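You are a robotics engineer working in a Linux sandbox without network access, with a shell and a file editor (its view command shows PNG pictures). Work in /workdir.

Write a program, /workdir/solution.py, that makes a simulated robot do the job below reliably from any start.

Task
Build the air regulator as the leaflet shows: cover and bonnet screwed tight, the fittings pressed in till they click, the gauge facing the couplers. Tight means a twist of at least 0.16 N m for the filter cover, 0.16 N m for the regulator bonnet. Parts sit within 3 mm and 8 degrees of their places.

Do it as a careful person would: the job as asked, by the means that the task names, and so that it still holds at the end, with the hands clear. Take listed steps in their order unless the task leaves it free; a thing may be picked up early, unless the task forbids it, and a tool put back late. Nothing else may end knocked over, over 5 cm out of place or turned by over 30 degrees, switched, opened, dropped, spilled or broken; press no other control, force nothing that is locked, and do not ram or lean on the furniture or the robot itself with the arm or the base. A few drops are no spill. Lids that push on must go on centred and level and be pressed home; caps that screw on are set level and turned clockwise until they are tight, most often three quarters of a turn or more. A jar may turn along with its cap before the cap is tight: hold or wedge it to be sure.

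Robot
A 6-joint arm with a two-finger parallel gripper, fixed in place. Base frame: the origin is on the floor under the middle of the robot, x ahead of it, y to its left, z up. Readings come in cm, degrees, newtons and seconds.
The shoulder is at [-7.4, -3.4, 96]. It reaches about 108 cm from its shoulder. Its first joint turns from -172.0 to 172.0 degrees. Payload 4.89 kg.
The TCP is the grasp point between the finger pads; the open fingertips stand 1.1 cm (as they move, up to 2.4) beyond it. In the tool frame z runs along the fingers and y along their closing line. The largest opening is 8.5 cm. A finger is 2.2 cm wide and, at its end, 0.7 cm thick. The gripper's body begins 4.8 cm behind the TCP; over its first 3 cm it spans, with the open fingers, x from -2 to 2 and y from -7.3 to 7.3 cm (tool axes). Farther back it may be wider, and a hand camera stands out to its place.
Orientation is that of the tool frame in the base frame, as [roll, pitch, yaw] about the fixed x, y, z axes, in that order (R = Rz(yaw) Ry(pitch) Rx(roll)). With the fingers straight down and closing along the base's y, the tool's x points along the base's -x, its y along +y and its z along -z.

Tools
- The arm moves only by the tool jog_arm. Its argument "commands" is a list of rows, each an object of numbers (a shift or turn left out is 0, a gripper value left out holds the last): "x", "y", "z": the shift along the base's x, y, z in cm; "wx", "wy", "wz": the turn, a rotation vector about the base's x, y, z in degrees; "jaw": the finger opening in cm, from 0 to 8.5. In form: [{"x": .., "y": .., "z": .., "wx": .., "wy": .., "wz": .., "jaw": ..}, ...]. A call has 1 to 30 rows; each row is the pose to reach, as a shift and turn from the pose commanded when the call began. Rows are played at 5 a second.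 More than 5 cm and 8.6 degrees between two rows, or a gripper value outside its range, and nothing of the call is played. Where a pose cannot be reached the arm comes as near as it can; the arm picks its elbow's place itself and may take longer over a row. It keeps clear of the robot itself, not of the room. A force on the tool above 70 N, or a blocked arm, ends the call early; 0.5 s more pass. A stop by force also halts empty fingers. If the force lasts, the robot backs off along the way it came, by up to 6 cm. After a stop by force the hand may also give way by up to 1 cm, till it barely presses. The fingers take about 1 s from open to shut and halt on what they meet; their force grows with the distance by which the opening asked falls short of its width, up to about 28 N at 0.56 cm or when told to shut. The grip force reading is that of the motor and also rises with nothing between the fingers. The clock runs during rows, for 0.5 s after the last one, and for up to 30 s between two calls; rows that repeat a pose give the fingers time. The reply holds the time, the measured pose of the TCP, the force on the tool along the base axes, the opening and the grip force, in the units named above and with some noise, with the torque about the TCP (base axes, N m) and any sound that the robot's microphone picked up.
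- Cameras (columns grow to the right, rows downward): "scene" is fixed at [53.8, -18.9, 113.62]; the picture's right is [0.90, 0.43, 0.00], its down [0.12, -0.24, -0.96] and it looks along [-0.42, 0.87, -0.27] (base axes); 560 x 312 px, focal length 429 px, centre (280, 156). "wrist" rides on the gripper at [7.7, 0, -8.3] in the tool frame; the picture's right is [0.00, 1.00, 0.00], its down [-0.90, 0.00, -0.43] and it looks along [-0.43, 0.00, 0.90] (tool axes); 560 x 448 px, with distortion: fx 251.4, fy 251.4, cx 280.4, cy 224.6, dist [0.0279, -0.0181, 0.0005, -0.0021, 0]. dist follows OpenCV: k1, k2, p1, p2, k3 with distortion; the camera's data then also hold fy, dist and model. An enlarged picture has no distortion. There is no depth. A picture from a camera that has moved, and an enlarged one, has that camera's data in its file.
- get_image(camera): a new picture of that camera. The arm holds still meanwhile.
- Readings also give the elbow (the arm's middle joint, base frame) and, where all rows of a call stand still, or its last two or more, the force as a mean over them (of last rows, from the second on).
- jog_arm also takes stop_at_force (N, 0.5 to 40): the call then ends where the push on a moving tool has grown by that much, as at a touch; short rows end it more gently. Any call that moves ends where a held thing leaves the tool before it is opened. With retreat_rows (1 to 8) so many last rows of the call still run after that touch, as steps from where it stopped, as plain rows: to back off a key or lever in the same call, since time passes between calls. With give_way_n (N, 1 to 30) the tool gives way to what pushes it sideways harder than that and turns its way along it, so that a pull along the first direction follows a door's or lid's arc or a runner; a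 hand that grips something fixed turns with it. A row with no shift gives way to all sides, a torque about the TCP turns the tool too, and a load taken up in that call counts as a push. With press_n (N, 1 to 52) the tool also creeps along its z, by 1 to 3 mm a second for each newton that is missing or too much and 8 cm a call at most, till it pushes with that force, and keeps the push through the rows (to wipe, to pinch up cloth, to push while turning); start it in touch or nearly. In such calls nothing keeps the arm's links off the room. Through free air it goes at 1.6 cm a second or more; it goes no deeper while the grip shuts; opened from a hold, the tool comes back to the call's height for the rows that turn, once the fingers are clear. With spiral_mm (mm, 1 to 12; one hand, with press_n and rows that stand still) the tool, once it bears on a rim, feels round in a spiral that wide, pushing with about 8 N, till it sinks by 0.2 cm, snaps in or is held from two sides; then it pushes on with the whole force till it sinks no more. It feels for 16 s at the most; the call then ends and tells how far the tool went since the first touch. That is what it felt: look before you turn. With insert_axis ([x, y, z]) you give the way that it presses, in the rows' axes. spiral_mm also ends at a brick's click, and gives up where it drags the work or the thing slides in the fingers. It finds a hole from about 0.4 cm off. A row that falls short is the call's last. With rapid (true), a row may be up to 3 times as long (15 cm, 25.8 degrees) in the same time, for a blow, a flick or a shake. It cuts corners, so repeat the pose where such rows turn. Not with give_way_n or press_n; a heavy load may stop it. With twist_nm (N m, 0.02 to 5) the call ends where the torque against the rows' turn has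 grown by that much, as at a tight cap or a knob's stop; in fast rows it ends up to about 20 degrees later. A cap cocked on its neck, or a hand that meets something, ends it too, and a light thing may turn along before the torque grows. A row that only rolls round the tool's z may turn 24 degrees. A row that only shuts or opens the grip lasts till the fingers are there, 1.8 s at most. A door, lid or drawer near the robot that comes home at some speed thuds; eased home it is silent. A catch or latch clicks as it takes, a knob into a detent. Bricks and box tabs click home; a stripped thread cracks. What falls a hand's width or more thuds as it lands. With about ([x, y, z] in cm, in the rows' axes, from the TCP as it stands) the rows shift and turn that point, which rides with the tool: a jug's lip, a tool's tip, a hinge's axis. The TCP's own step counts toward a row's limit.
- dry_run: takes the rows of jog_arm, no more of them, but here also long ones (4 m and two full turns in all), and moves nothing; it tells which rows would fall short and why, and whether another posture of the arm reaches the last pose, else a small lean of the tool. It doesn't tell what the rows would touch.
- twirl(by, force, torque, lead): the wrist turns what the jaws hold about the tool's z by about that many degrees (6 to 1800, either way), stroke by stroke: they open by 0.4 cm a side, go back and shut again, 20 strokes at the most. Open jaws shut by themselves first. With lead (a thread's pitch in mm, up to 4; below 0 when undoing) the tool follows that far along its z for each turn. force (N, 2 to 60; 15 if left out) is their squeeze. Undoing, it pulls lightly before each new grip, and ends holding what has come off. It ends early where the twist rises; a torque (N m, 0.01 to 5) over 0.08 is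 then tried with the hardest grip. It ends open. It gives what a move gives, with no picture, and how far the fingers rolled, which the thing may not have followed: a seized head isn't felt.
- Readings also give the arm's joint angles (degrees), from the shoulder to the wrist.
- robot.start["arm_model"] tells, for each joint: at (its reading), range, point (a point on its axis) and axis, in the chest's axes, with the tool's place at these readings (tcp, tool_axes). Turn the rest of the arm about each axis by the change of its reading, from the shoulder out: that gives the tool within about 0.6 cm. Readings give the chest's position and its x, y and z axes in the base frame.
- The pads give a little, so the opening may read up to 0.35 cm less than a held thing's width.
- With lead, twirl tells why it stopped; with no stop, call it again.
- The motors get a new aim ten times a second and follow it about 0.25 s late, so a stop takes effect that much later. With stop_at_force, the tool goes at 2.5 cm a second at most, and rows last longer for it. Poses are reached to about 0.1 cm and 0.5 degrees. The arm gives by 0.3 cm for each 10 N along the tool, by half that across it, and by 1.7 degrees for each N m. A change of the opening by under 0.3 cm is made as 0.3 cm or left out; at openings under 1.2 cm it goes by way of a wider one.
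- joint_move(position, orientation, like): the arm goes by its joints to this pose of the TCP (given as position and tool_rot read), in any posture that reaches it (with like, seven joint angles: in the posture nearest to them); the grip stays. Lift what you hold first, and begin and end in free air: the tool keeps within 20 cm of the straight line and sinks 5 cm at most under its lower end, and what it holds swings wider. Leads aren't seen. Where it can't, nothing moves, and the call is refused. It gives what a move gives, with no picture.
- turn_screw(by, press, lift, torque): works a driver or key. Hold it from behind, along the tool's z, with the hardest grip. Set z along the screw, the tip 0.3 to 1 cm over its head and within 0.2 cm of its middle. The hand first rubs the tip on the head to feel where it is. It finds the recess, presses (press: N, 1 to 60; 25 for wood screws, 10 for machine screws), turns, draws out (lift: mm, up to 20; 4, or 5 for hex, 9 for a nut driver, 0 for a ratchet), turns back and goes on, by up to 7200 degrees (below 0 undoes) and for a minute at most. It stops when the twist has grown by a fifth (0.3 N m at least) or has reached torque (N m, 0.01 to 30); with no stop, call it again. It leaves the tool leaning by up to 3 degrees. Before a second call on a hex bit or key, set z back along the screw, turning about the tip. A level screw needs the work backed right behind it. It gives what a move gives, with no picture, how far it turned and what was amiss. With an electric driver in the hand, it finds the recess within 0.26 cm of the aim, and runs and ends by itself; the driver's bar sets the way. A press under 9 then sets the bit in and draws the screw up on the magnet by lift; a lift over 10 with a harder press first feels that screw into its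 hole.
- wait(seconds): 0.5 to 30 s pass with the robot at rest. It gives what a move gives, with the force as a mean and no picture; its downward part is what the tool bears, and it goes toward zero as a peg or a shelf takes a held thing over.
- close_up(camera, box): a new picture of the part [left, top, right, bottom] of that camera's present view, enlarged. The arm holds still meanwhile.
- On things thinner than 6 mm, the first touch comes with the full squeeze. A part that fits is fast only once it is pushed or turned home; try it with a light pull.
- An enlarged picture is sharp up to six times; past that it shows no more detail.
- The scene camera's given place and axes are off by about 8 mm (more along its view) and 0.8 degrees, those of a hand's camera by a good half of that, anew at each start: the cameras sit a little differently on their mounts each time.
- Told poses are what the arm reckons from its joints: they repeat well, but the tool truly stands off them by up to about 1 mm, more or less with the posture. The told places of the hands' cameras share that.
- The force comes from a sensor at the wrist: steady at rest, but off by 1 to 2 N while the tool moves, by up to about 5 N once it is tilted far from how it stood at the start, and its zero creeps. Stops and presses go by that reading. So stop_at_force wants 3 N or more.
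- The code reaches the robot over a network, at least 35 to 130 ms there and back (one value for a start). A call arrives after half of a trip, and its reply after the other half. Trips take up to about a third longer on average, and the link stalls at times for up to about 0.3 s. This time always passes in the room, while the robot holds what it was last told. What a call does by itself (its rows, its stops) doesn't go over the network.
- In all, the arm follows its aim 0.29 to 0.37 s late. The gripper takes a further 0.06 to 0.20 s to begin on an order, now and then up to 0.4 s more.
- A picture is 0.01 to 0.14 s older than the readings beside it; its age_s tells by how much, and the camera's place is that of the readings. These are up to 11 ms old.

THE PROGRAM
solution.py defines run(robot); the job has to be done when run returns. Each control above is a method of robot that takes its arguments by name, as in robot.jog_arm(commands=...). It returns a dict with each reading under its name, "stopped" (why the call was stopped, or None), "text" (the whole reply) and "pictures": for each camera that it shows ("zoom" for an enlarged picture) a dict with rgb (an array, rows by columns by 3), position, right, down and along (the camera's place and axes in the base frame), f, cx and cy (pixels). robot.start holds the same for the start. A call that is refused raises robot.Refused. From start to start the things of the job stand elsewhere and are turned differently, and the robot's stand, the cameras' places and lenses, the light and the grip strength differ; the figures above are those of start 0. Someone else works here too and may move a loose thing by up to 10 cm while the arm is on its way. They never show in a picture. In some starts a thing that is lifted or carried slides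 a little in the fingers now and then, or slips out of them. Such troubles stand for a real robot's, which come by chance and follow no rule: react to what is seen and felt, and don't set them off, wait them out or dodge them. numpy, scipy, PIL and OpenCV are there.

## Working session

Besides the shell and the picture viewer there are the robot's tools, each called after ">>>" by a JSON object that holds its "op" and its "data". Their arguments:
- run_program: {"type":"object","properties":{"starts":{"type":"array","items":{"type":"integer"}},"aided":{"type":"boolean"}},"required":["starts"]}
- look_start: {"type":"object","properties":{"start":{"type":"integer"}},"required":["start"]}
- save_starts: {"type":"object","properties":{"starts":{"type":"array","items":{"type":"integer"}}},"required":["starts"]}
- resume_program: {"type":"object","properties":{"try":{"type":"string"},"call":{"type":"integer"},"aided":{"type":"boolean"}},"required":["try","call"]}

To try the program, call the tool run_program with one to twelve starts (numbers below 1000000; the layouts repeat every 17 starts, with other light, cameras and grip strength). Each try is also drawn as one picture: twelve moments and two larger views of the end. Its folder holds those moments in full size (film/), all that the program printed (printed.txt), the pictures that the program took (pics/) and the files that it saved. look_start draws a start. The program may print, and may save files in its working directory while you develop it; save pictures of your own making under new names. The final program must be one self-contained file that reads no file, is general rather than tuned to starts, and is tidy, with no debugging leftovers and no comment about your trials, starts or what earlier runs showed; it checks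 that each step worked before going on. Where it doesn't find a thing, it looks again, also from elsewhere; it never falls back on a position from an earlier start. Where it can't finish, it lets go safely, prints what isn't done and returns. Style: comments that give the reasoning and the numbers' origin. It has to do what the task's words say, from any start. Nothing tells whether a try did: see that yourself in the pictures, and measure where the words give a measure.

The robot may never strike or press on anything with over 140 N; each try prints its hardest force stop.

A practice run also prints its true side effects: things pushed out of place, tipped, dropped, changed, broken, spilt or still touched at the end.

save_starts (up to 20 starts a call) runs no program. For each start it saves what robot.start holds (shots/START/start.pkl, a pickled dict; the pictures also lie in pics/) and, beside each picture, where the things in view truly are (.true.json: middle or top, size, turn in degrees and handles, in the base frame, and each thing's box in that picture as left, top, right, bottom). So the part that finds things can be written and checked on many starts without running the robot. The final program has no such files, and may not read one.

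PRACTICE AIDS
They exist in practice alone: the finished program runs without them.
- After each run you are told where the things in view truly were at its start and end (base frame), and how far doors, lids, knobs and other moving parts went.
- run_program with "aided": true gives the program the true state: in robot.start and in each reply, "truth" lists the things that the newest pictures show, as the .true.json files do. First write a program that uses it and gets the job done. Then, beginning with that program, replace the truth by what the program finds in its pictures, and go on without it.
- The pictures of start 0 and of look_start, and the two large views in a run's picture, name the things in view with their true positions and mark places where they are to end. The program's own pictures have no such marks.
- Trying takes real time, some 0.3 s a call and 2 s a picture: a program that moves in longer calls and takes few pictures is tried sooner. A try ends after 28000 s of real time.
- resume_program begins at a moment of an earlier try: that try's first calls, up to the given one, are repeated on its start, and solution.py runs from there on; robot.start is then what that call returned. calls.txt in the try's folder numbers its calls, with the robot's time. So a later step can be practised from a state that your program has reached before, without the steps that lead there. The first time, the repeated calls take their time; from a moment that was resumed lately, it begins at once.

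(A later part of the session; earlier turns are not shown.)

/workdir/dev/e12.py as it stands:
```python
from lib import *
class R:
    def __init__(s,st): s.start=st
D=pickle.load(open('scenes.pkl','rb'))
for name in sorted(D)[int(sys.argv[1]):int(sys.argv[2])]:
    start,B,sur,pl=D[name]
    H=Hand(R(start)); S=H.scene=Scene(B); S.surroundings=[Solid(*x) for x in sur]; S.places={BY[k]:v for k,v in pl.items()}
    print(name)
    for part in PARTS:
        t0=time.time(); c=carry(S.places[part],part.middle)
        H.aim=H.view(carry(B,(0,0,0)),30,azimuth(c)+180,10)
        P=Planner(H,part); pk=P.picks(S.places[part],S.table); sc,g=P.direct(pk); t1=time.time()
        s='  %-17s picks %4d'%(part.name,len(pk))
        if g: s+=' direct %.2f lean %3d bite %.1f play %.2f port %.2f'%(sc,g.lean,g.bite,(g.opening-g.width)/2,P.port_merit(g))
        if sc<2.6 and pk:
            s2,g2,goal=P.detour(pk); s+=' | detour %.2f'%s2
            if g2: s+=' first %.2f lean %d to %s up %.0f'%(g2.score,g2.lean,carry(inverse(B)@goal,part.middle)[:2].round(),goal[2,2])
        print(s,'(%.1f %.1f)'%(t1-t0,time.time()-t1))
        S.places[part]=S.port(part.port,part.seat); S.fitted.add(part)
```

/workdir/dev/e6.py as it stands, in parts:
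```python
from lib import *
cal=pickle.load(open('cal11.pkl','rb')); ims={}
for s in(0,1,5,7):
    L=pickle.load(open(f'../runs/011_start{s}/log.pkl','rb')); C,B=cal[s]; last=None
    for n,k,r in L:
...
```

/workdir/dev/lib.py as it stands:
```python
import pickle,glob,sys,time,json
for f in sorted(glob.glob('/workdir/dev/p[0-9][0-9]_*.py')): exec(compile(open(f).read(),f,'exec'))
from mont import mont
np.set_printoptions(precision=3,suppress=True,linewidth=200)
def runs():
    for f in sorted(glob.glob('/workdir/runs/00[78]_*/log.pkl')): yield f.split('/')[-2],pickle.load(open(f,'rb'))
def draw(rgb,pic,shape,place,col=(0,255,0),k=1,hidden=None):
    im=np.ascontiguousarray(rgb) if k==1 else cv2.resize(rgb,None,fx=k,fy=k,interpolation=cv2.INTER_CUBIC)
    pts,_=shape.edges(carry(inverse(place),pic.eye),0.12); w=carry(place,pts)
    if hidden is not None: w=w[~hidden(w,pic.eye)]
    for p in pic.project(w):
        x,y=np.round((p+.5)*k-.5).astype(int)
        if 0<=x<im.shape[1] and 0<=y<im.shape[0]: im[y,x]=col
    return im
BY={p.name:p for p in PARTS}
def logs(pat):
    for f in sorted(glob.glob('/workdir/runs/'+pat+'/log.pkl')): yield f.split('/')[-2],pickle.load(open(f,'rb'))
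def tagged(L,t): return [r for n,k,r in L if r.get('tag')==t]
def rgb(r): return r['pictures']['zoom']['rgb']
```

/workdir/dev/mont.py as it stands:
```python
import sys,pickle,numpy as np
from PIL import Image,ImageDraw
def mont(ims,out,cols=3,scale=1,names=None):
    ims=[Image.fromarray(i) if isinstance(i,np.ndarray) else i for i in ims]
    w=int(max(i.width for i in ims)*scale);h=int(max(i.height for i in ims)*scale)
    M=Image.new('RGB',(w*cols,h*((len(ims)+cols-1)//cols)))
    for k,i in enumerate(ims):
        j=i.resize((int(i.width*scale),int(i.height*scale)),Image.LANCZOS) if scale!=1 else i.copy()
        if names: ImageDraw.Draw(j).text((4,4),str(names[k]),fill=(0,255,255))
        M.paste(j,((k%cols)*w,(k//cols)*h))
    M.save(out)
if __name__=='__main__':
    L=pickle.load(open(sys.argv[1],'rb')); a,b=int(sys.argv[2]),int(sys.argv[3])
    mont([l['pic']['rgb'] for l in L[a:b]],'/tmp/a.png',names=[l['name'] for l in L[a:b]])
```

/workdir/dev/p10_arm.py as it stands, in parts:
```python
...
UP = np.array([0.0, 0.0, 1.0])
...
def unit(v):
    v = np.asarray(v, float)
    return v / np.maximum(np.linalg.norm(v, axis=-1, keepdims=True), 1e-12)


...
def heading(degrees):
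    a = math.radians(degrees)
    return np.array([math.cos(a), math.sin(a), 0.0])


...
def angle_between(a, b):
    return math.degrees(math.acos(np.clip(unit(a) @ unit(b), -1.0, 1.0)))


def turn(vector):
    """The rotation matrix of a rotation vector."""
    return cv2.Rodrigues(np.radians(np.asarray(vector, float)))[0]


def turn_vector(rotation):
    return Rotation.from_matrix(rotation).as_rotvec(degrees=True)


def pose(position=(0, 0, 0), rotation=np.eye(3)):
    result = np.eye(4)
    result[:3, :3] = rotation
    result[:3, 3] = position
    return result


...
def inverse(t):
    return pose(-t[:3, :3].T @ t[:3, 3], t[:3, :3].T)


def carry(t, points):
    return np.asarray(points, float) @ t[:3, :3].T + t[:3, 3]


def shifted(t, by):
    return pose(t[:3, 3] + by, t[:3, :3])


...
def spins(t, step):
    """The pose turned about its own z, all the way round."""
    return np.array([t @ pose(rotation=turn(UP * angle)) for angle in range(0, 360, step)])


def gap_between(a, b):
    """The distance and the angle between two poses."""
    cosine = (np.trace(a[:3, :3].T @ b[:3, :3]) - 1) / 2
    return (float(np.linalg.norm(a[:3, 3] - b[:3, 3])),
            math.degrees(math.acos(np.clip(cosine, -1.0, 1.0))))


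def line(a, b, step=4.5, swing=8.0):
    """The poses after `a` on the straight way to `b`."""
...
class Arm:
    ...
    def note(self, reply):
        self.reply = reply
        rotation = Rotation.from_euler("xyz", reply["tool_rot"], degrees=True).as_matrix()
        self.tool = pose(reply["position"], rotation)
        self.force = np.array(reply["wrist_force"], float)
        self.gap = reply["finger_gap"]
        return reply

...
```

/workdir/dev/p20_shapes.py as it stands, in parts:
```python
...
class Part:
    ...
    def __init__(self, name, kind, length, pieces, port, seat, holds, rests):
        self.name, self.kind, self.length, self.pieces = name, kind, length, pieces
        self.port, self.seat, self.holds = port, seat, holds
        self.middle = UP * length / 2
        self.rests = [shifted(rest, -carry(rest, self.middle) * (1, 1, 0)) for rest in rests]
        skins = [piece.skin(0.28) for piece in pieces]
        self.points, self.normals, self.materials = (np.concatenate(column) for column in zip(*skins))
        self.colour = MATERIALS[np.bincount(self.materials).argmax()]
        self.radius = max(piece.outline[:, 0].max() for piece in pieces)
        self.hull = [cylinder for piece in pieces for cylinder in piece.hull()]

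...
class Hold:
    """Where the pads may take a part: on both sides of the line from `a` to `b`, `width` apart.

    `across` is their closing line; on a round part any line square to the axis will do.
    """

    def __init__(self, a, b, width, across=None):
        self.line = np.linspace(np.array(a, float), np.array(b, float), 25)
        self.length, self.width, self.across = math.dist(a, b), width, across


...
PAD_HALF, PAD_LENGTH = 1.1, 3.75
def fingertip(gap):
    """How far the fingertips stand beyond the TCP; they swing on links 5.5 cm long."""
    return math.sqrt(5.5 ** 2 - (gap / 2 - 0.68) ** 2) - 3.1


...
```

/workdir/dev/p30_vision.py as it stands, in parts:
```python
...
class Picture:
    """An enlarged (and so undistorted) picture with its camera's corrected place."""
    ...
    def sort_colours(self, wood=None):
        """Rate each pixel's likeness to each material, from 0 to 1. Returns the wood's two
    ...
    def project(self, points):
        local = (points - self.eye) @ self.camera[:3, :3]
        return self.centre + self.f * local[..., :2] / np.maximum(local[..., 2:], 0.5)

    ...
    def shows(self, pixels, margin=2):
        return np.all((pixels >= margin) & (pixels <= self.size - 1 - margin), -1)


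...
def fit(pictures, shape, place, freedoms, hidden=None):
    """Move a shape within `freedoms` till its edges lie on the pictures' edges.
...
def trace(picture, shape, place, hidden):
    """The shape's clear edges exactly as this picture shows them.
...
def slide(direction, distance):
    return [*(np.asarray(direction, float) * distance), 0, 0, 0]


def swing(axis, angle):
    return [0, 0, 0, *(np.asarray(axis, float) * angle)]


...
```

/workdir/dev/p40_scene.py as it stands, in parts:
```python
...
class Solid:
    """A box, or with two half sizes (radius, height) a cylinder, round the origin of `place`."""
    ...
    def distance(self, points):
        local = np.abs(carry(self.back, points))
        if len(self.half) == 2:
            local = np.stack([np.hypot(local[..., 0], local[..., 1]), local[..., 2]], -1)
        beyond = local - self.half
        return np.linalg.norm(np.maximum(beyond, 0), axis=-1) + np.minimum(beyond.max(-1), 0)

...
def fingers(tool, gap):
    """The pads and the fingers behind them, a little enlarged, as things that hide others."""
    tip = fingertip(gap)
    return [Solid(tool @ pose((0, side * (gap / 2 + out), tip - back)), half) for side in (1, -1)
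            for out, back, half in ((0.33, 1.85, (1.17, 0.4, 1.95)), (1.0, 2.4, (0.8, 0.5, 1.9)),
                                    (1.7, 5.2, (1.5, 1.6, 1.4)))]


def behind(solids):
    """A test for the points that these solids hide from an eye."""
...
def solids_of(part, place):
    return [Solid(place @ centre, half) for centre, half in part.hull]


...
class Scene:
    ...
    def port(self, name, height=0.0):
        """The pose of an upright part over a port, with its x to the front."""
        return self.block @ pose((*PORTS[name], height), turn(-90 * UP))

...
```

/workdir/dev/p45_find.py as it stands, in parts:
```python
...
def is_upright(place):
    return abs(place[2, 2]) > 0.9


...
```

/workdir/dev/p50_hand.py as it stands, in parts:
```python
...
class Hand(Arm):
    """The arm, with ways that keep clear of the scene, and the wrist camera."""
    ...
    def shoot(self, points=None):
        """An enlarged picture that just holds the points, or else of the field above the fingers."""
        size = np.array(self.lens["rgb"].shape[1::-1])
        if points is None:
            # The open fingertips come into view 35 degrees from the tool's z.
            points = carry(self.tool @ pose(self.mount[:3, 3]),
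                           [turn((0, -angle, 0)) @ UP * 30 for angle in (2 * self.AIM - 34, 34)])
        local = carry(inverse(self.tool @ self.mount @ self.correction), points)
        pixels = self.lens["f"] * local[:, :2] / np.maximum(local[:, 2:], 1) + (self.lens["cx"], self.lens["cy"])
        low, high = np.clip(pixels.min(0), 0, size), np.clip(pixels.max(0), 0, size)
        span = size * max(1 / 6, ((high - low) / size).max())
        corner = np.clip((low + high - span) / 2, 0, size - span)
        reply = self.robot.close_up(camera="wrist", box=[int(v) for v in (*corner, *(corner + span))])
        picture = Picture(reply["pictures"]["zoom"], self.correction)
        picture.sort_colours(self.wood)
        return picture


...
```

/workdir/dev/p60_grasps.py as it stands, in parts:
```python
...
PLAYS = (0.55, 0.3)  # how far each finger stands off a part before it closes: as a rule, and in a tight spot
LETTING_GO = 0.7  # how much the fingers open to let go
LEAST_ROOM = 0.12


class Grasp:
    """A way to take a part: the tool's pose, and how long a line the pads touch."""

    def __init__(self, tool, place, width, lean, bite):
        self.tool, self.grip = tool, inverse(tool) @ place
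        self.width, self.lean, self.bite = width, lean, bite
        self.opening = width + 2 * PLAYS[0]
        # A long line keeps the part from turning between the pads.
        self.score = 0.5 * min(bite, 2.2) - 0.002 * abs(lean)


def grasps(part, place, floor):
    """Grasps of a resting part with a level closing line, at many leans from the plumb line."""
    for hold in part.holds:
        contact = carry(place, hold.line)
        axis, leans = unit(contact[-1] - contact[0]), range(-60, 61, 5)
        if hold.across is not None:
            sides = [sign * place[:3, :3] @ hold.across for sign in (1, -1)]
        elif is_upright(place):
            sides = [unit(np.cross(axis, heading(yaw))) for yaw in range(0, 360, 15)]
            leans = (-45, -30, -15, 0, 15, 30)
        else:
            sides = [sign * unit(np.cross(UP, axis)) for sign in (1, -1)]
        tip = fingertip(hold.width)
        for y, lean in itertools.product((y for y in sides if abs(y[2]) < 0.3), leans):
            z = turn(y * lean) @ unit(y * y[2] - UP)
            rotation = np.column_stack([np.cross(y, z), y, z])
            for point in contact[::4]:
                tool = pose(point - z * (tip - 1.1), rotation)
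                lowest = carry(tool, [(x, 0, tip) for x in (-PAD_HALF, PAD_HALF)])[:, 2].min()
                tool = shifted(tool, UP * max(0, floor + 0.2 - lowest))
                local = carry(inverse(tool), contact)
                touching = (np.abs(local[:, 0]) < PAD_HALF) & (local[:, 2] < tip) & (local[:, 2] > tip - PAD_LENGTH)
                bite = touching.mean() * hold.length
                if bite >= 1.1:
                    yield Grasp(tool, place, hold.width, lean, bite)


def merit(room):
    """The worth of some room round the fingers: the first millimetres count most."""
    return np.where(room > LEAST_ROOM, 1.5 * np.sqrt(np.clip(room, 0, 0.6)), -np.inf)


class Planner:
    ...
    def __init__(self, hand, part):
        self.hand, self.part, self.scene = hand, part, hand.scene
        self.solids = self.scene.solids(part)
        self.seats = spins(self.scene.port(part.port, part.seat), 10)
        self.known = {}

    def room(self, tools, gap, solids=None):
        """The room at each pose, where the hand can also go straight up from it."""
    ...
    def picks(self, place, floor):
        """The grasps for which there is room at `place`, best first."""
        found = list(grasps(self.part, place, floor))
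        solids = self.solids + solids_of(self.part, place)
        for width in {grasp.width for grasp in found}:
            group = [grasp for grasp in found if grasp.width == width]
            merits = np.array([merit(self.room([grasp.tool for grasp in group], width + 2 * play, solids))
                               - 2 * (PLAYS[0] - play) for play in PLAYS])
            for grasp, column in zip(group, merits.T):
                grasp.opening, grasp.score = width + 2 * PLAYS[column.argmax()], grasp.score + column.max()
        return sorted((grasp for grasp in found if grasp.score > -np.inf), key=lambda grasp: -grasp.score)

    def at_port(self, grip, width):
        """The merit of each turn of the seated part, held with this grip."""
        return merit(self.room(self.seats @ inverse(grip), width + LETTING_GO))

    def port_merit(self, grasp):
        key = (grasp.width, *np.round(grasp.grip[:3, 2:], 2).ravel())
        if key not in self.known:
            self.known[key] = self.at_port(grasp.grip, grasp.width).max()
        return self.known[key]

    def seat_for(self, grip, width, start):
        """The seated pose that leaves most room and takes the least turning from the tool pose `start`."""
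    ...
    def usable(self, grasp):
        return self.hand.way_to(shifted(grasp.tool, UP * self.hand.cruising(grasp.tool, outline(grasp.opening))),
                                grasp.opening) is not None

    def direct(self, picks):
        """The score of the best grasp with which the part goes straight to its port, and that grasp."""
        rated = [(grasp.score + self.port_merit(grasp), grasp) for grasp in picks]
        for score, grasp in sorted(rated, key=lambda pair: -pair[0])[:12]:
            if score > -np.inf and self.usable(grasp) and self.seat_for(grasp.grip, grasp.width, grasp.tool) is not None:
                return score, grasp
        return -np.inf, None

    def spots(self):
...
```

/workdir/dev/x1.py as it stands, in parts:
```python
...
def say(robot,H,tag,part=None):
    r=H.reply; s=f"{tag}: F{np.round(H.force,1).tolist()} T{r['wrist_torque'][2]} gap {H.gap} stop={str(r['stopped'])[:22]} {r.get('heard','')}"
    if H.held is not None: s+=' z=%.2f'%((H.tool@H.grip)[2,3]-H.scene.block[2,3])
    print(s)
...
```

```bash
cd /workdir/dev; python - <<'EOF'
s=open('p60_grasps.py').read()
s=s.replace('''        # A long line keeps the part from turning between the pads.
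        self.score = 0.5 * min(bite, 2.2) - 0.002 * abs(lean)
''','''        # A long line keeps the part from turning between the pads, and a hand that leans little,
        # both here and with the part upright, stays well over the table.
        upright = angle_between(-self.grip[:3, 2], UP)
        self.score = 0.5 * min(bite, 2.2) - 6e-5 * (lean ** 2 + upright ** 2)
''')
s=s.replace('''            for point in contact[::4]:
''','''            for point in contact[0] + np.arange(0.6, hold.length + 0.7, 0.35)[:, None] * axis:
''')
s=s.replace("self.seats = spins(self.scene.port(part.port, part.seat), 10)","self.seats = spins(self.scene.port(part.port, release_height(part)), 10)")
s=s.replace('''class Grasp:''','''def release_height(part):
    """Where the fingers let a part go. A cap then rests on its thread; the others drop the rest of the way."""
    return part.seat + {"cap": THREAD, "insert": 0.2, "fitting": 0.6}[part.kind]


class Grasp:''')
s=s.replace('''LEAST_ROOM = 0.12
''','''LEAST_ROOM = 0.12
THREAD = 0.5  # how far a cap sinks while it is screwed on
''')
s=s.replace('''        rated = [(grasp.score + self.port_merit(grasp), grasp) for grasp in picks]
        for score, grasp in sorted(rated, key=lambda pair: -pair[0])[:12]:
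            if score > -np.inf and self.usable(grasp) and self.seat_for(grasp.grip, grasp.width, grasp.tool) is not None:
                return score, grasp
        return -np.inf, None
''','''        best = (-np.inf, None)
        for grasp in picks:
            if grasp.score + merit(1.0) < best[0] + 0.02:
                break
            score = grasp.score + self.port_merit(grasp)
            if (score > best[0] + 0.02 and self.usable(grasp)
                    and self.seat_for(grasp.grip, grasp.width, grasp.tool) is not None):
                best = (score, grasp)
        return best
''')
open('p60_grasps.py','w').write(s)
EOF
sed -i 's/sc<2.6/sc<2.2/' e12.py; (python e12.py 0 5 > /tmp/o1.txt & python e12.py 5 9 > /tmp/o2.txt; wait); cat /tmp/o1.txt /tmp/o2.txt | grep -v "plunger.*lean   0\|spring.*lean   0\|element.*lean   0" | sed 's/  */ /g; s/play 0.55//; s/port 1.16//'
```

```text
013_start3
 filter element picks 144 direct 3.20 lean -30 bite 2.3  port 1.10 (2.0 0.0)
 filter cover picks 249 direct 3.04 lean -20 bite 2.3  port 1.14 (2.2 0.0)
 regulator bonnet picks 540 direct 3.16 lean 45 bite 3.0   (2.4 0.0)
 pressure gauge picks 273 direct 3.00 lean 45 bite 1.9   (0.7 0.0)
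 safety valve picks 186 direct 2.82 lean -20 bite 2.1   (0.5 0.0)
 hose nipple picks 92 direct 2.59 lean -15 bite 1.4  port 1.12 (0.8 0.0)
 blue coupler picks 155 direct 3.09 lean 25 bite 2.2   (0.9 0.0)
 yellow coupler picks 114 direct 3.09 lean 25 bite 2.2   (1.0 0.0)
 red coupler picks 78 | detour 2.79 first 1.58 lean -5 to [-30. 6.] up 0 (0.6 8.3)
014_start10
 filter cover picks 276 direct 3.13 lean -45 bite 3.1   (1.0 0.0)
 regulator bonnet picks 458 direct 3.16 lean 45 bite 3.0   (1.5 0.0)
 pressure gauge picks 266 direct 3.00 lean 45 bite 1.9   (0.9 0.0)
 safety valve picks 0 (0.2 0.0)
 hose nipple picks 66 direct 2.59 lean -15 bite 1.4  port 1.12 (0.8 0.0)
 blue coupler picks 213 direct 3.09 lean 25 bite 2.2   (0.8 0.0)
 yellow coupler picks 153 direct 2.58 lean 25 bite 1.6   (1.8 0.0)
 red coupler picks 199 direct 2.59 lean 25 bite 1.9  port 0.80 (2.8 0.0)
014_start11
 filter cover picks 366 direct 3.13 lean -45 bite 3.1   (1.2 0.0)
 regulator bonnet picks 256 direct 3.15 lean 35 bite 2.6   (5.0 0.0)
 pressure gauge picks 280 direct 2.96 lean 40 bite 1.8   (1.3 0.0)
 safety valve picks 206 direct 2.82 lean -20 bite 2.1   (0.7 0.0)
 hose nipple picks 19 | detour 2.63 first 1.29 lean -5 to [-21. 9.] up 0 (0.2 2.3)
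 blue coupler picks 186 direct 2.98 lean -20 bite 2.2   (0.9 0.0)
 yellow coupler picks 45 | detour 3.07 first 0.54 lean 20 to [21. 12.] up 0 (0.7 10.1)
 red coupler picks 223 direct 2.74 lean 60 bite 1.5  port 1.15 (4.9 0.0)
014_start13
 filter cover picks 214 | detour 3.17 first 1.76 lean 5 to [-30. 18.] up 0 (2.2 18.5)
 regulator bonnet picks 524 direct 3.16 lean 45 bite 3.0   (1.5 0.0)
 pressure gauge picks 294 direct 3.00 lean 45 bite 1.9   (1.0 0.0)
 safety valve picks 202 direct 2.82 lean -20 bite 2.1   (0.9 0.0)
 hose nipple picks 0 (0.1 0.0)
 blue coupler picks 161 direct 3.09 lean 25 bite 2.2   (0.4 0.0)
 yellow coupler picks 215 direct 3.09 lean 25 bite 2.2   (0.5 0.0)
 red coupler picks 228 direct 2.74 lean 60 bite 1.5  port 1.15 (3.7 0.0)
014_start15
 filter element picks 409 direct 3.35 lean -15 bite 2.3   (2.7 0.0)
 filter cover picks 310 | detour 3.17 first 1.80 lean -10 to [-21. 3.] up 0 (3.7 12.5)
 regulator bonnet picks 509 direct 3.16 lean 45 bite 3.0   (1.0 0.0)
 pressure gauge picks 273 direct 2.91 lean 40 bite 1.8   (0.7 0.0)
 safety valve picks 56 | detour 2.82 first 0.84 lean 25 to [12. 15.] up -0 (0.6 5.8)
 hose nipple picks 0 (0.1 0.0)
 blue coupler picks 125 direct 3.09 lean 25 bite 2.2   (0.5 0.0)
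 yellow coupler picks 157 direct 3.09 lean 25 bite 2.2   (0.4 0.0)
 red coupler picks 96 direct 2.59 lean 25 bite 1.9  port 0.80 (2.9 0.0)
014_start16
 filter cover picks 420 direct 3.13 lean 40 bite 2.7   (1.3 0.0)
 regulator bonnet picks 300 direct 3.16 lean -45 bite 3.0   (0.7 0.0)
 pressure gauge picks 280 direct 2.96 lean 40 bite 1.8   (1.1 0.0)
 safety valve picks 182 direct 2.82 lean -20 bite 2.1   (0.5 0.0)
 hose nipple picks 30 direct 2.59 lean -20 bite 1.5  port 1.06 (0.6 0.0)
 blue coupler picks 203 direct 3.09 lean 25 bite 2.2   (0.7 0.0)
 yellow coupler picks 228 direct 3.09 lean 25 bite 2.2   (1.2 0.0)
 red coupler picks 179 direct 2.74 lean 60 bite 1.5  port 1.15 (3.5 0.0)
014_start2
 filter cover picks 561 direct 3.13 lean 45 bite 3.1   (1.9 0.0)
 regulator bonnet picks 369 direct 3.16 lean 45 bite 3.0   (1.1 0.0)
 pressure gauge picks 322 direct 3.00 lean 45 bite 1.9   (0.7 0.0)
 safety valve picks 193 direct 2.83 lean -15 bite 2.2   (0.6 0.0)
 hose nipple picks 96 direct 2.59 lean -20 bite 1.5  port 1.06 (1.6 0.0)
 blue coupler picks 228 direct 3.09 lean 25 bite 2.2   (0.9 0.0)
 yellow coupler picks 228 direct 3.09 lean 25 bite 2.2   (0.8 0.0)
 red coupler picks 95 | detour 2.79 first 1.65 lean 0 to [-12. 15.] up 0 (2.6 11.5)
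014_start4
 filter element picks 341 direct 3.35 lean -15 bite 2.3   (1.4 0.0)
 filter cover picks 555 direct 3.13 lean 45 bite 3.1   (1.3 0.0)
 regulator bonnet picks 612 direct 3.16 lean 45 bite 3.0   (1.6 0.0)
 pressure gauge picks 301 direct 3.00 lean 45 bite 1.9   (0.9 0.0)
 safety valve picks 89 direct 2.17 lean -15 bite 1.5  port 0.96 | detour 3.03 first 1.49 lean 5 to [27. 12.] up -0 (1.3 8.4)
 hose nipple picks 38 | detour 2.63 first 1.29 lean -5 to [-18. 15.] up 0 (0.6 2.4)
 blue coupler picks 208 direct 3.09 lean 25 bite 2.2   (0.6 0.0)
 yellow coupler picks 122 | detour 3.07 first 1.74 lean -10 to [-21. 9.] up 0 (1.5 9.3)
 red coupler picks 122 | detour 2.79 first 1.82 lean 15 to [ 3. 15.] up 0 (1.7 7.6)
014_start6
 filter cover picks 559 direct 3.13 lean 45 bite 3.1   (1.4 0.0)
 regulator bonnet picks 571 direct 3.16 lean 45 bite 3.0   (1.1 0.0)
 pressure gauge picks 315 direct 3.00 lean 45 bite 1.9   (0.6 0.0)
 safety valve picks 148 direct 2.82 lean -20 bite 2.1   (1.0 0.0)
 hose nipple picks 94 direct 2.59 lean -20 bite 1.5  port 1.06 (1.2 0.0)
 blue coupler picks 222 direct 3.09 lean 25 bite 2.2   (0.6 0.0)
 yellow coupler picks 114 direct 3.09 lean -25 bite 2.2   (0.3 0.0)
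 red coupler picks 0 (0.3 0.0)
```

```bash
cd /workdir/dev; cat > v7.py <<'EOF'
from lib import *
D=pickle.load(open('scenes.pkl','rb')); ims=[]
for nm,pn in(('014_start10','safety valve'),('014_start13','hose nipple'),('014_start15','hose nipple'),('014_start6','red coupler'),('014_start11','yellow coupler'),('014_start15','safety valve')):
    name,L=next(logs(nm)); I=L[0][2]; part=BY[pn]; P=D[nm][3][pn]; c=carry(P,part.middle)
    r=min(tagged(L,'survey'),key=lambda r:np.linalg.norm((np.array(r['pictures']['zoom']['position'])-c)[:2])+100*(not Picture(r['pictures']['zoom'],I['correction']).shows(Picture(r['pictures']['zoom'],I['correction']).project(c),30)))
    p=Picture(r['pictures']['zoom'],I['correction']); g=np.arange(-7,7,1/30); X,Y=np.meshgrid(g,-g); B=I['block2']
    W=c+X[...,None]*B[:3,0]+Y[...,None]*B[:3,1]
    ims.append(cv2.remap(rgb(r),p.project(W).astype(np.float32),None,cv2.INTER_CUBIC))
    pts=carry(P,part.points); sol=[Solid(*x) for x in D[nm][2]]
    print(nm,pn,'gap to fixed %.2f'%min(s.distance(pts).min() for s in sol),'others',sorted((round(min(s.distance(pts).min() for s in solids_of(BY[k],v)),2),k) for k,v in D[nm][3].items() if k!=pn)[:2])
mont(ims,'/tmp/a.png',cols=3)
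EOF
rm -f /tmp/a.png; python v7.py
```

```text
014_start10 safety valve gap to fixed 10.49 others [(np.float64(0.15), 'blue coupler'), (np.float64(7.64), 'yellow coupler')]
014_start13 hose nipple gap to fixed 0.89 others [(np.float64(15.68), 'filter cover'), (np.float64(17.63), 'filter element')]
014_start15 hose nipple gap to fixed 0.35 others [(np.float64(0.18), 'filter cover'), (np.float64(22.82), 'red coupler')]
014_start6 red coupler gap to fixed 0.15 others [(np.float64(4.63), 'valve plunger'), (np.float64(9.24), 'filter cover')]
014_start11 yellow coupler gap to fixed 5.60 others [(np.float64(3.99), 'coil spring'), (np.float64(13.38), 'valve plunger')]
014_start15 safety valve gap to fixed 13.27 others [(np.float64(5.21), 'filter element'), (np.float64(5.71), 'red coupler')]
```

View /tmp/a.png

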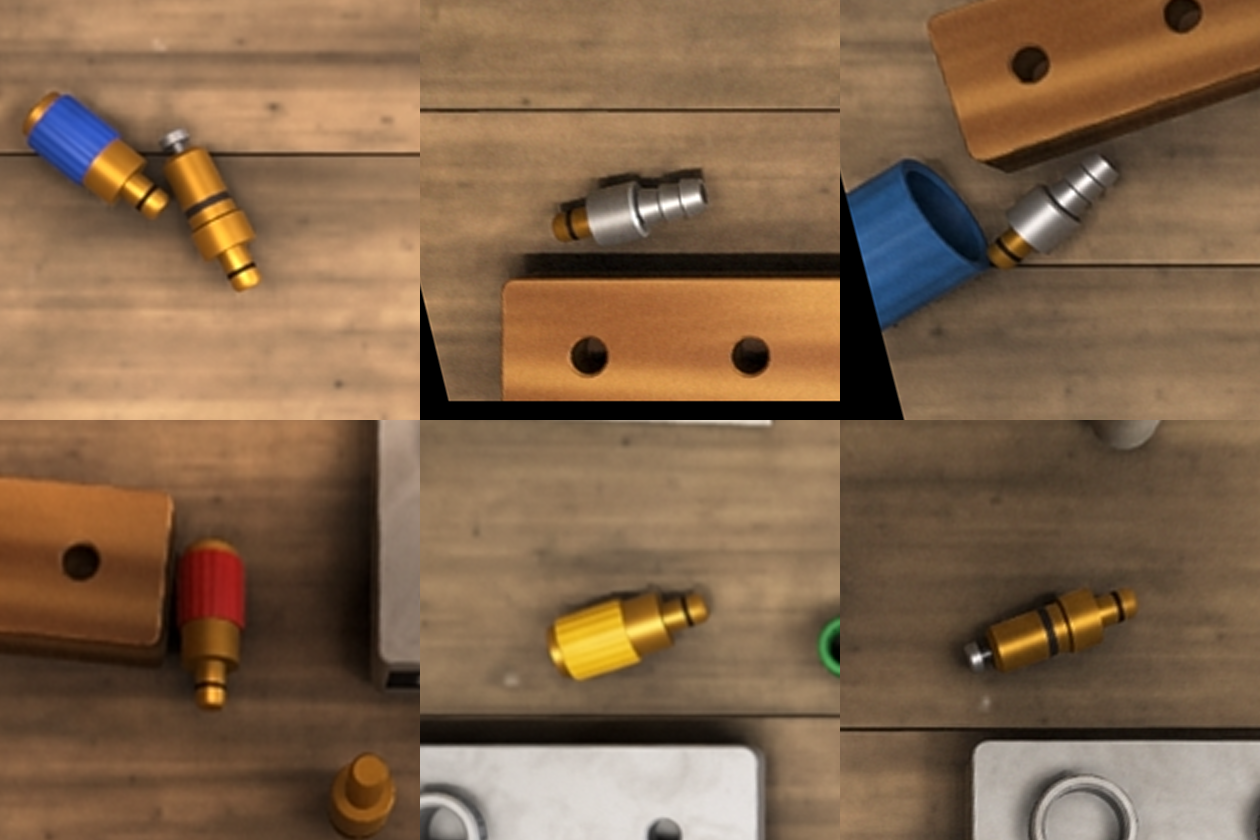

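```bash
cd /workdir/dev; python - <<'EOF'
s=open('p20_shapes.py').read()
s=s.replace('''    `across` is their closing line; on a round part any line square to the axis will do.
    """

    def __init__(self, a, b, width, across=None):
        self.line = np.linspace(np.array(a, float), np.array(b, float), 25)
        self.length, self.width, self.across = math.dist(a, b), width, across
''','''    `across` is their closing line; on a round part any line square to the axis will do. A spare
    hold only serves to get the part out of a tight spot.
    """

    def __init__(self, a, b, width, across=None, spare=False):
        self.line = np.linspace(np.array(a, float), np.array(b, float), 25)
        self.length, self.width, self.across, self.spare = math.dist(a, b), width, across, spare
''')
s=s.replace('''        self.port, self.seat, self.holds = port, seat, holds
''','''        self.port, self.seat = port, seat
        # By its ends, a cap is taken low down, so that the pad spans its mouth.
        low = 1.0 if kind == "cap" else 0.0
        self.holds = holds + [Hold((low, -0.45, length / 2), (low, 0.45, length / 2), length, UP, spare=True)]
        if kind == "fitting":
            self.holds.append(Hold(UP * 0.2, UP * 1.3, 1.0, spare=True))
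''')
open('p20_shapes.py','w').write(s)
s=open('p60_grasps.py').read()
a=s.index('class Grasp:'); b=s.index('def merit(room):')
s=s[:a]+'''class Grasp:
    """A way to take a part. `bite` is the length of the line along which the pads touch it."""

    def __init__(self, tool, place, hold, lean, bite):
        self.tool, self.grip = tool, inverse(tool) @ place
        self.width, self.spare, self.lean, self.bite = hold.width, hold.spare, lean, bite
        self.opening = min(hold.width + 2 * PLAYS[0], 8.5)
        # A long bite keeps the part from turning between the pads.
        self.score = 0.5 * min(bite, 2.2) - 6e-5 * lean ** 2 - 0.5 * hold.spare


def under_pads(points, width, margin=0.0):
    """Which points, in the tool frame, lie between the two pads."""
    back = fingertip(width) - points[:, 2]
    return (np.abs(points[:, 0]) < PAD_HALF + margin) & (back > -margin) & (back < PAD_LENGTH + margin)


def grasps(part, place, floor):
    """Grasps of a resting part with a level closing line, at many leans from the plumb line."""
    for hold in part.holds:
        contact = carry(place, hold.line)
        axis, leans = unit(contact[-1] - contact[0]), range(-60, 61, 15 if hold.spare else 5)
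        if hold.across is not None:
            sides = [sign * place[:3, :3] @ hold.across for sign in (1, -1)]
        elif is_upright(place):
            sides = [unit(np.cross(axis, heading(yaw))) for yaw in range(0, 360, 15)]
            leans = () if hold.spare else (-45, -30, -15, 0, 15, 30)
        else:
            sides = [sign * unit(np.cross(UP, axis)) for sign in (1, -1)]
        tip = fingertip(hold.width)
        for y, lean in itertools.product((y for y in sides if abs(y[2]) < 0.3), leans):
            z = turn(y * lean) @ unit(y * y[2] - UP)
            rotation = np.column_stack([np.cross(y, z), y, z])
            for along in np.arange(-0.15, hold.length + 0.7, 0.3):
                tool = pose(contact[0] + along * axis - z * (tip - PAD_HALF), rotation)
                lowest = carry(tool, [(x, 0, tip) for x in (-PAD_HALF, PAD_HALF)])[:, 2].min()
                tool = shifted(tool, UP * max(0, floor + 0.2 - lowest))
                bite = under_pads(carry(inverse(tool), contact), hold.width).mean() * hold.length
                if bite < (0.8 if hold.spare else 1.1):
                    continue
                # No thicker piece of the part may come between the pads.
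                skin = carry(inverse(tool) @ place, part.points)
                if np.abs(skin[under_pads(skin, hold.width, 0.15), 1]).max(initial=0) < hold.width / 2 + 0.05:
                    yield Grasp(tool, place, hold, lean, bite)


'''+s[b:]
s=s.replace('''        key = (grasp.width, *np.round(grasp.grip[:3, 2:], 2).ravel())
        if key not in self.known:
            self.known[key] = self.at_port(grasp.grip, grasp.width).max()
        return self.known[key]
''','''        """The merit of the grasp at the port. A hand that leans little stays well over the table."""
        key = (grasp.width, *np.round(grasp.grip[:3, 2:], 2).ravel())
        lean = angle_between(-grasp.grip[:3, 2], UP)
        if grasp.spare or lean > 90:
            return -np.inf
        if key not in self.known:
            self.known[key] = self.at_port(grasp.grip, grasp.width).max() - 6e-5 * lean ** 2
        return self.known[key]
''')
s=s.replace('''            merits = np.array([merit(self.room([grasp.tool for grasp in group], width + 2 * play, solids))
                               - 2 * (PLAYS[0] - play) for play in PLAYS])
            for grasp, column in zip(group, merits.T):
                grasp.opening, grasp.score = width + 2 * PLAYS[column.argmax()], grasp.score + column.max()
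''','''            openings = np.minimum(width + 2 * np.array(PLAYS), 8.5)
            merits = np.array([merit(self.room([grasp.tool for grasp in group], opening, solids))
                               for opening in openings])
            for grasp, column in zip(group, merits.T):
                grasp.opening, grasp.score = openings[column.argmax()], grasp.score + column.max()
''')
s=s.replace('''            if grasp.score + merit(1.0) < best[0] + 0.02:
                break
''','''            if grasp.score + merit(1.0) - 6e-5 * angle_between(-grasp.grip[:3, 2], UP) ** 2 < best[0] + 0.02:
                continue
''')
open('p60_grasps.py','w').write(s)
EOF
(python e12.py 0 5 > /tmp/o1.txt & python e12.py 5 9 > /tmp/o2.txt; wait); cat /tmp/o1.txt /tmp/o2.txt | grep "start\|detour\|picks    0\|safety" | sed 's/  */ /g; s/play 0.55//; s/port 1.16//'
```

```text
013_start3
 safety valve picks 166 direct 2.69 lean -20 bite 1.8  port 0.84 (0.9 0.0)
 red coupler picks 158 | detour 2.70 first 2.21 lean 10 to [-15. 12.] up 0 (0.4 9.1)
014_start10
 safety valve picks 29 | detour 2.78 first 1.04 lean 0 to [ 21. -18.] up -0 (0.3 5.9)
014_start11
 safety valve picks 166 direct 2.69 lean -20 bite 1.8  port 0.84 (0.9 0.0)
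 hose nipple picks 34 | detour 2.68 first 1.83 lean -15 to [-30. -15.] up 0 (0.2 3.5)
 yellow coupler picks 95 | detour 3.13 first 1.81 lean -25 to [21. 12.] up 0 (1.0 11.0)
014_start13
 filter cover picks 304 | detour 3.18 first 2.20 lean -5 to [-30. 18.] up 0 (0.9 21.7)
 safety valve picks 183 direct 2.69 lean -20 bite 1.8  port 0.84 (0.9 0.0)
 hose nipple picks 16 | detour 2.68 first 1.06 lean 0 to [-18. 12.] up 0 (0.3 3.7)
014_start15
 filter cover picks 395 | detour 3.18 first 2.21 lean 0 to [-21. 3.] up 0 (2.8 18.1)
 safety valve picks 47 | detour 2.78 first 1.60 lean 30 to [12. 15.] up -0 (0.5 3.7)
 hose nipple picks 4 | detour 2.68 first 0.75 lean -15 to [-30. -18.] up 0 (0.2 2.2)
014_start16
 safety valve picks 173 direct 2.69 lean -20 bite 1.8  port 0.84 (0.6 0.0)
014_start2
 safety valve picks 170 direct 2.79 lean -15 bite 2.1  port 0.79 (0.6 0.0)
 red coupler picks 187 | detour 2.70 first 2.21 lean -10 to [-12. 15.] up 0 (0.6 9.3)
014_start4
 safety valve picks 82 direct 2.10 lean -15 bite 1.6  port 0.53 | detour 2.78 first 2.00 lean 10 to [21. 18.] up -0 (0.9 5.0)
 hose nipple picks 85 | detour 2.68 first 1.84 lean -5 to [-18. 15.] up 0 (0.3 4.7)
 yellow coupler picks 218 | detour 3.13 first 2.21 lean 10 to [ 3. 15.] up 0 (1.3 11.3)
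 red coupler picks 214 | detour 2.70 first 2.21 lean 10 to [ 3. 15.] up 0 (1.3 9.0)
014_start6
 safety valve picks 146 direct 2.69 lean -20 bite 1.8  port 0.84 (1.1 0.0)
 red coupler picks 12 | detour 2.70 first 1.06 lean 0 to [-15. -15.] up 0 (0.7 8.5)
```

```bash
cd /workdir/dev; cat > t5.py <<'EOF'
from lib import *
name,L=next(logs('011_start1')); d=[]
for (n0,k0,r0),(n1,k1,r1) in zip(L,L[1:]):
    if n0=='jog_arm' and n1=='close_up': d.append(np.linalg.norm(np.subtract(r1['position'],r0['position'])))
print(np.round(d,2)); print([k for k in r1 if k!='truth'])
for n,k,r in L:
    if n=='twirl': print(k,{a:b for a,b in r.items() if a in('stopped','fingers rolled','heard','wrist_torque','finger_gap')},r['text'][:330].replace('\n',' | ')); 
cal=pickle.load(open('cal11.pkl','rb'))
for s in(0,1,5,7):
    L=pickle.load(open(f'../runs/011_start{s}/log.pkl','rb')); C,B=cal[s]; last=None
    wood=Picture([r for n,k,r in L if n=='close_up'][0]['pictures']['zoom']).sort_colours()
    for n,k,r in L:
        if r.get('tag')=='hand':
            part=BY[r['part']]; p=Picture(r['pictures']['zoom'],C); p.sort_colours(wood); T=r['tool']; R=T[:3,:3]; hid=behind(fingers(T,r['gap']))
            if last!=part or not np.allclose(g0,r['grip']):
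                last=part; g0=r['grip']; P,q=fit([p],part,T@g0,[slide(unit(np.cross(R[:,1],UP)),.5)],hid); g=inverse(T)@P; ref=trace(p,part,P,hid)
                print('\n',s,part.name[:9],'ref %.2f q%.2f n%d'%(np.linalg.norm((g-g0)[:3,3]),q,len(ref.points) if ref else 0),end=' '); continue
            if not ref: continue
            T2,q=fit([p],ref,T@g,[slide(R[:,0],.6),slide(R[:,2],.6),swing(R[:,1],12)])
            d=inverse(T)@T2; sh=(d-g)[:3,3]
            print('| tip %.2f %.2f rot %.1f q%.2f'%(sh[0],sh[2],turn_vector(d[:3,:3]@g[:3,:3].T)[1],q),end=' ')
EOF
python t5.py
```

```text
Traceback (most recent call last):
  File "/workdir/dev/t5.py", line 4, in <module>
    if n0=='jog_arm' and n1=='close_up': d.append(np.linalg.norm(np.subtract(r1['position'],r0['position'])))
                                                                             ~~^^^^^^^^^^^^
KeyError: 'position'
```

```bash
cd /workdir/dev; python - <<'EOF'
s=open('t5.py').read()
s=s.replace("d.append(np.linalg.norm(np.subtract(r1['position'],r0['position'])))","\n        if 'm' not in dir(): m=None\n        t=pose(r0['position'],Rotation.from_euler('xyz',r0['tool_rot'],degrees=True).as_matrix()); st=L[0][2]['start']; mount=Hand(type('R',(),{'start':st})).mount; d.append(gap_between(t@mount,Picture(r1['pictures']['zoom']).told))")
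s=s.replace("print(np.round(d,2))","print(np.round(d,2).T)")
open('t5.py','w').write(s)
EOF
python t5.py
```

```text
[[0.05 0.02 0.03 0.09 0.05 0.06 0.04 0.04 0.04 0.04 0.04 0.04 0.02 0.03 0.01 0.06 0.05 0.04 0.04 0.07 0.09 0.08 0.05 0.07 0.02 0.05 0.02 0.06 0.03 0.05 0.02 0.   0.05 0.02 0.06 0.05 0.09 0.06]
 [0.56 0.81 0.   0.79 0.68 0.9  0.7  0.61 0.77 0.77 0.77 0.77 0.78 0.64 0.75 0.55 0.77 0.68 0.62 0.61 0.36 0.6  0.75 0.65 0.72 0.36 0.71 0.23 0.72 0.66 0.84 0.76 0.55 0.4  0.66 0.62 0.81 0.82]]
['stopped', 'text', 'time', 'position', 'tool_rot', 'wrist_force', 'wrist_torque', 'finger_gap', 'grip_force', 'joint angles', 'elbow', "joints allow a turn about the tool's z of", 'chest position', 'chest axes', 'pictures']
{'by': 400, 'force': 20, 'torque': 0.25, 'lead': 2} {'stopped': None, 'wrist_torque': [-0.03, -0.06, 0.02], 'finger_gap': 6.16, 'fingers rolled': 400.0} time: 137.8 | position: [63.09, 31.83, 82.03] | tool_rot: [-180.0, -0.3, 139.7] | wrist_force: [-0.5, 0.2, -0.1] | mean force: [-0.48, 0.29, -0.14] | wrist_torque: [-0.03, -0.06, 0.02] | finger_gap: 6.16 | grip_force: 0.0 | joint angles: [17.2, 34.1, 0.0, 95.5, 129.4, 89.8, 57.6] | elbow: [28.51, 7.7, 131.21] | chest position: [0.0, -0.0, 95.99] | ch
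{'by': 400, 'force': 20, 'torque': 0.25, 'lead': 2} {'stopped': None, 'wrist_torque': [-0.02, 0.05, 0.02], 'finger_gap': 6.16, 'fingers rolled': 400.0} time: 170.2 | position: [63.08, 31.83, 81.93] | tool_rot: [179.7, 0.0, 100.1] | wrist_force: [0.3, 0.2, -0.2] | mean force: [0.19, 0.06, -0.22] | wrist_torque: [-0.02, 0.05, 0.02] | finger_gap: 6.16 | grip_force: 0.0 | joint angles: [17.3, 34.0, 0.0, 95.9, 130.1, 90.1, 97.3] | elbow: [28.52, 7.81, 131.22] | chest position: [0.0, -0.0, 95.99] | chest 
{'by': 400, 'force': 20, 'torque': 0.25, 'lead': 2} {'stopped': 'the twist at the wrist rose to the torque asked for', 'wrist_torque': [-0.02, 0.02, 0.03], 'finger_gap': 6.21, 'fingers rolled': 277.0} time: 208.7 | position: [63.13, 31.8, 81.92] | tool_rot: [-179.9, 0.2, -128.0] | wrist_force: [0.0, 0.2, -0.7] | mean force: [0.05, 0.28, -0.52] | wrist_torque: [-0.02, 0.02, 0.03] | finger_gap: 6.21 | grip_force: 0.0 | joint angles: [17.3, 34.1, 0.0, 95.8, 130.1, 89.9, -34.7] | elbow: [28.49, 7.71, 131.2] | chest position: [0.0, -0.0, 95.99] | chest

 0 filter el ref 0.07 q0.69 n81 | tip 0.26 -0.20 rot 2.0 q0.61 
 0 valve plu ref 0.23 q0.57 n66 | tip -0.58 1.00 rot 1.1 q0.50 
 0 coil spri ref 0.02 q0.53 n0 
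 1 filter el ref 0.03 q0.66 n82 | tip 0.22 -0.10 rot 2.5 q0.56 
 1 filter co ref 0.20 q0.40 n148 | tip -0.14 0.01 rot 0.0 q0.86 
 1 valve plu ref 0.06 q0.65 n78 | tip -0.07 0.08 rot 0.5 q0.69 
 1 coil spri ref 0.12 q0.31 n0 
 1 regulator ref 0.09 q0.71 n98 | tip -0.03 0.01 rot -0.1 q0.92 
 5 filter el ref 0.03 q0.52 n80 | tip 0.22 -0.28 rot -0.8 q0.49 
 5 valve plu ref 0.10 q0.61 n74 | tip -0.12 0.22 rot 2.8 q0.39 
 5 coil spri ref 0.04 q0.45 n0 
 5 regulator ref 0.11 q0.62 n171 | tip -0.02 -0.08 rot -0.3 q0.86 
 7 filter el ref 0.27 q0.31 n41 | tip 0.24 0.02 rot -1.0 q0.60 
 7 filter co ref 0.07 q0.73 n62 | tip 0.28 -0.13 rot -1.0 q0.71 
 7 valve plu ref 0.09 q0.64 n76 | tip 0.21 -0.61 rot -4.1 q0.67 
 7 coil spri ref 0.12 q0.38 n0 
 7 regulator ref 0.04 q0.62 n181 | tip 0.07 0.02 rot 0.0 q0.95 
```

```bash
cd /workdir/dev; cat > t6.py <<'EOF'
from lib import *
cal=pickle.load(open('cal11.pkl','rb')); ims=[]; names=[]
for s in(0,1,5,7):
    L=pickle.load(open(f'../runs/011_start{s}/log.pkl','rb')); C,B=cal[s]; last=None
    mount=Hand(type('R',(),{'start':L[0][2]['start']})).mount
    wood=Picture([r for n,k,r in L if n=='close_up'][0]['pictures']['zoom']).sort_colours()
    for n,k,r in L:
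        if r.get('tag')=='hand':
            part=BY[r['part']]; p=Picture(r['pictures']['zoom'],C); p.sort_colours(wood); T=p.told@inverse(mount); R=T[:3,:3]; hid=behind(fingers(T,r['gap']))
            if last!=part or not np.allclose(g0,r['grip']):
                last=part; g0=r['grip']; P,q=fit([p],part,T@g0,[slide(unit(np.cross(R[:,1],UP)),.5)],hid); g=inverse(T)@P; ref=trace(p,part,P,hid); im0=draw(rgb(r).copy(),p,ref or part,P,(255,0,255))
                print('\n',s,part.name[:9],'ref %.2f q%.2f n%d'%(np.linalg.norm((g-g0)[:3,3]),q,len(ref.points) if ref else 0),end=' '); continue
            T2,q=fit([p],ref or part,T@g,[slide(R[:,0],.6),slide(R[:,2],.6),swing(R[:,1],12)])
            d=inverse(T)@T2; sh=(d-g)[:3,3]
            print('| tip %.2f %.2f rot %.1f q%.2f'%(sh[0],sh[2],turn_vector(d[:3,:3]@g[:3,:3].T)[1],q),end=' ')
            if s==int(sys.argv[1]): ims+=[im0,draw(rgb(r).copy(),p,ref or part,T@g,(255,0,255))]; names+=[part.name]*2
print({k:v for k,v in r['pictures']['zoom'].items() if k!='rgb'} if 'zoom' in r.get('pictures',{}) else p.told)
mont(ims[:8],'/tmp/a.png',cols=4,names=names,scale=.8)
EOF
rm -f /tmp/a.png; python t6.py 7
```

```text
 0 filter el ref 0.20 q0.71 n83 | tip -0.07 -0.01 rot -0.0 q0.86 
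 0 valve plu ref 0.21 q0.55 n75 | tip 0.01 -0.02 rot -0.1 q0.92 
 0 coil spri ref 0.08 q0.47 n0 
 1 filter el ref 0.00 q0.75 n81 | tip -0.01 0.01 rot -0.0 q0.87 
 1 filter co ref 0.33 q0.43 n145 | tip -0.02 -0.00 rot -0.1 q0.84 
 1 valve plu ref 0.04 q0.74 n78 | tip -0.01 0.04 rot 0.3 q0.90 
 1 coil spri ref 0.14 q0.47 n0 | tip 0.28 -0.76 rot -9.4 q0.67 
 1 regulator ref 0.09 q0.70 n101 | tip -0.02 0.02 rot 0.0 q0.92 
 5 filter el ref 0.09 q0.72 n79 | tip -0.01 0.01 rot -0.0 q0.89 
 5 valve plu ref 0.17 q0.68 n73 | tip 0.01 -0.03 rot -0.1 q0.95 
 5 coil spri ref 0.01 q0.45 n0 | tip 0.26 -0.61 rot -8.1 q0.79 
 5 regulator ref 0.03 q0.56 n175 | tip -0.02 0.02 rot 0.0 q0.90 
 7 filter el ref 0.06 q0.65 n77 | tip -0.01 -0.00 rot -0.2 q0.78 
 7 filter co ref 0.09 q0.69 n64 | tip -0.01 0.03 rot 0.0 q0.94 
 7 valve plu ref 0.10 q0.63 n72 | tip 0.04 -0.08 rot -0.4 q0.93 
 7 coil spri ref 0.11 q0.40 n0 | tip -0.17 0.31 rot 3.6 q0.54 
 7 regulator ref 0.06 q0.54 n172 | tip -0.03 0.03 rot -0.1 q0.97 [[-0.491  0.072  0.868 47.64 ]
 [ 0.871  0.037  0.49  18.75 ]
 [ 0.003  0.997 -0.081 83.26 ]
 [ 0.     0.     0.     1.   ]]
```

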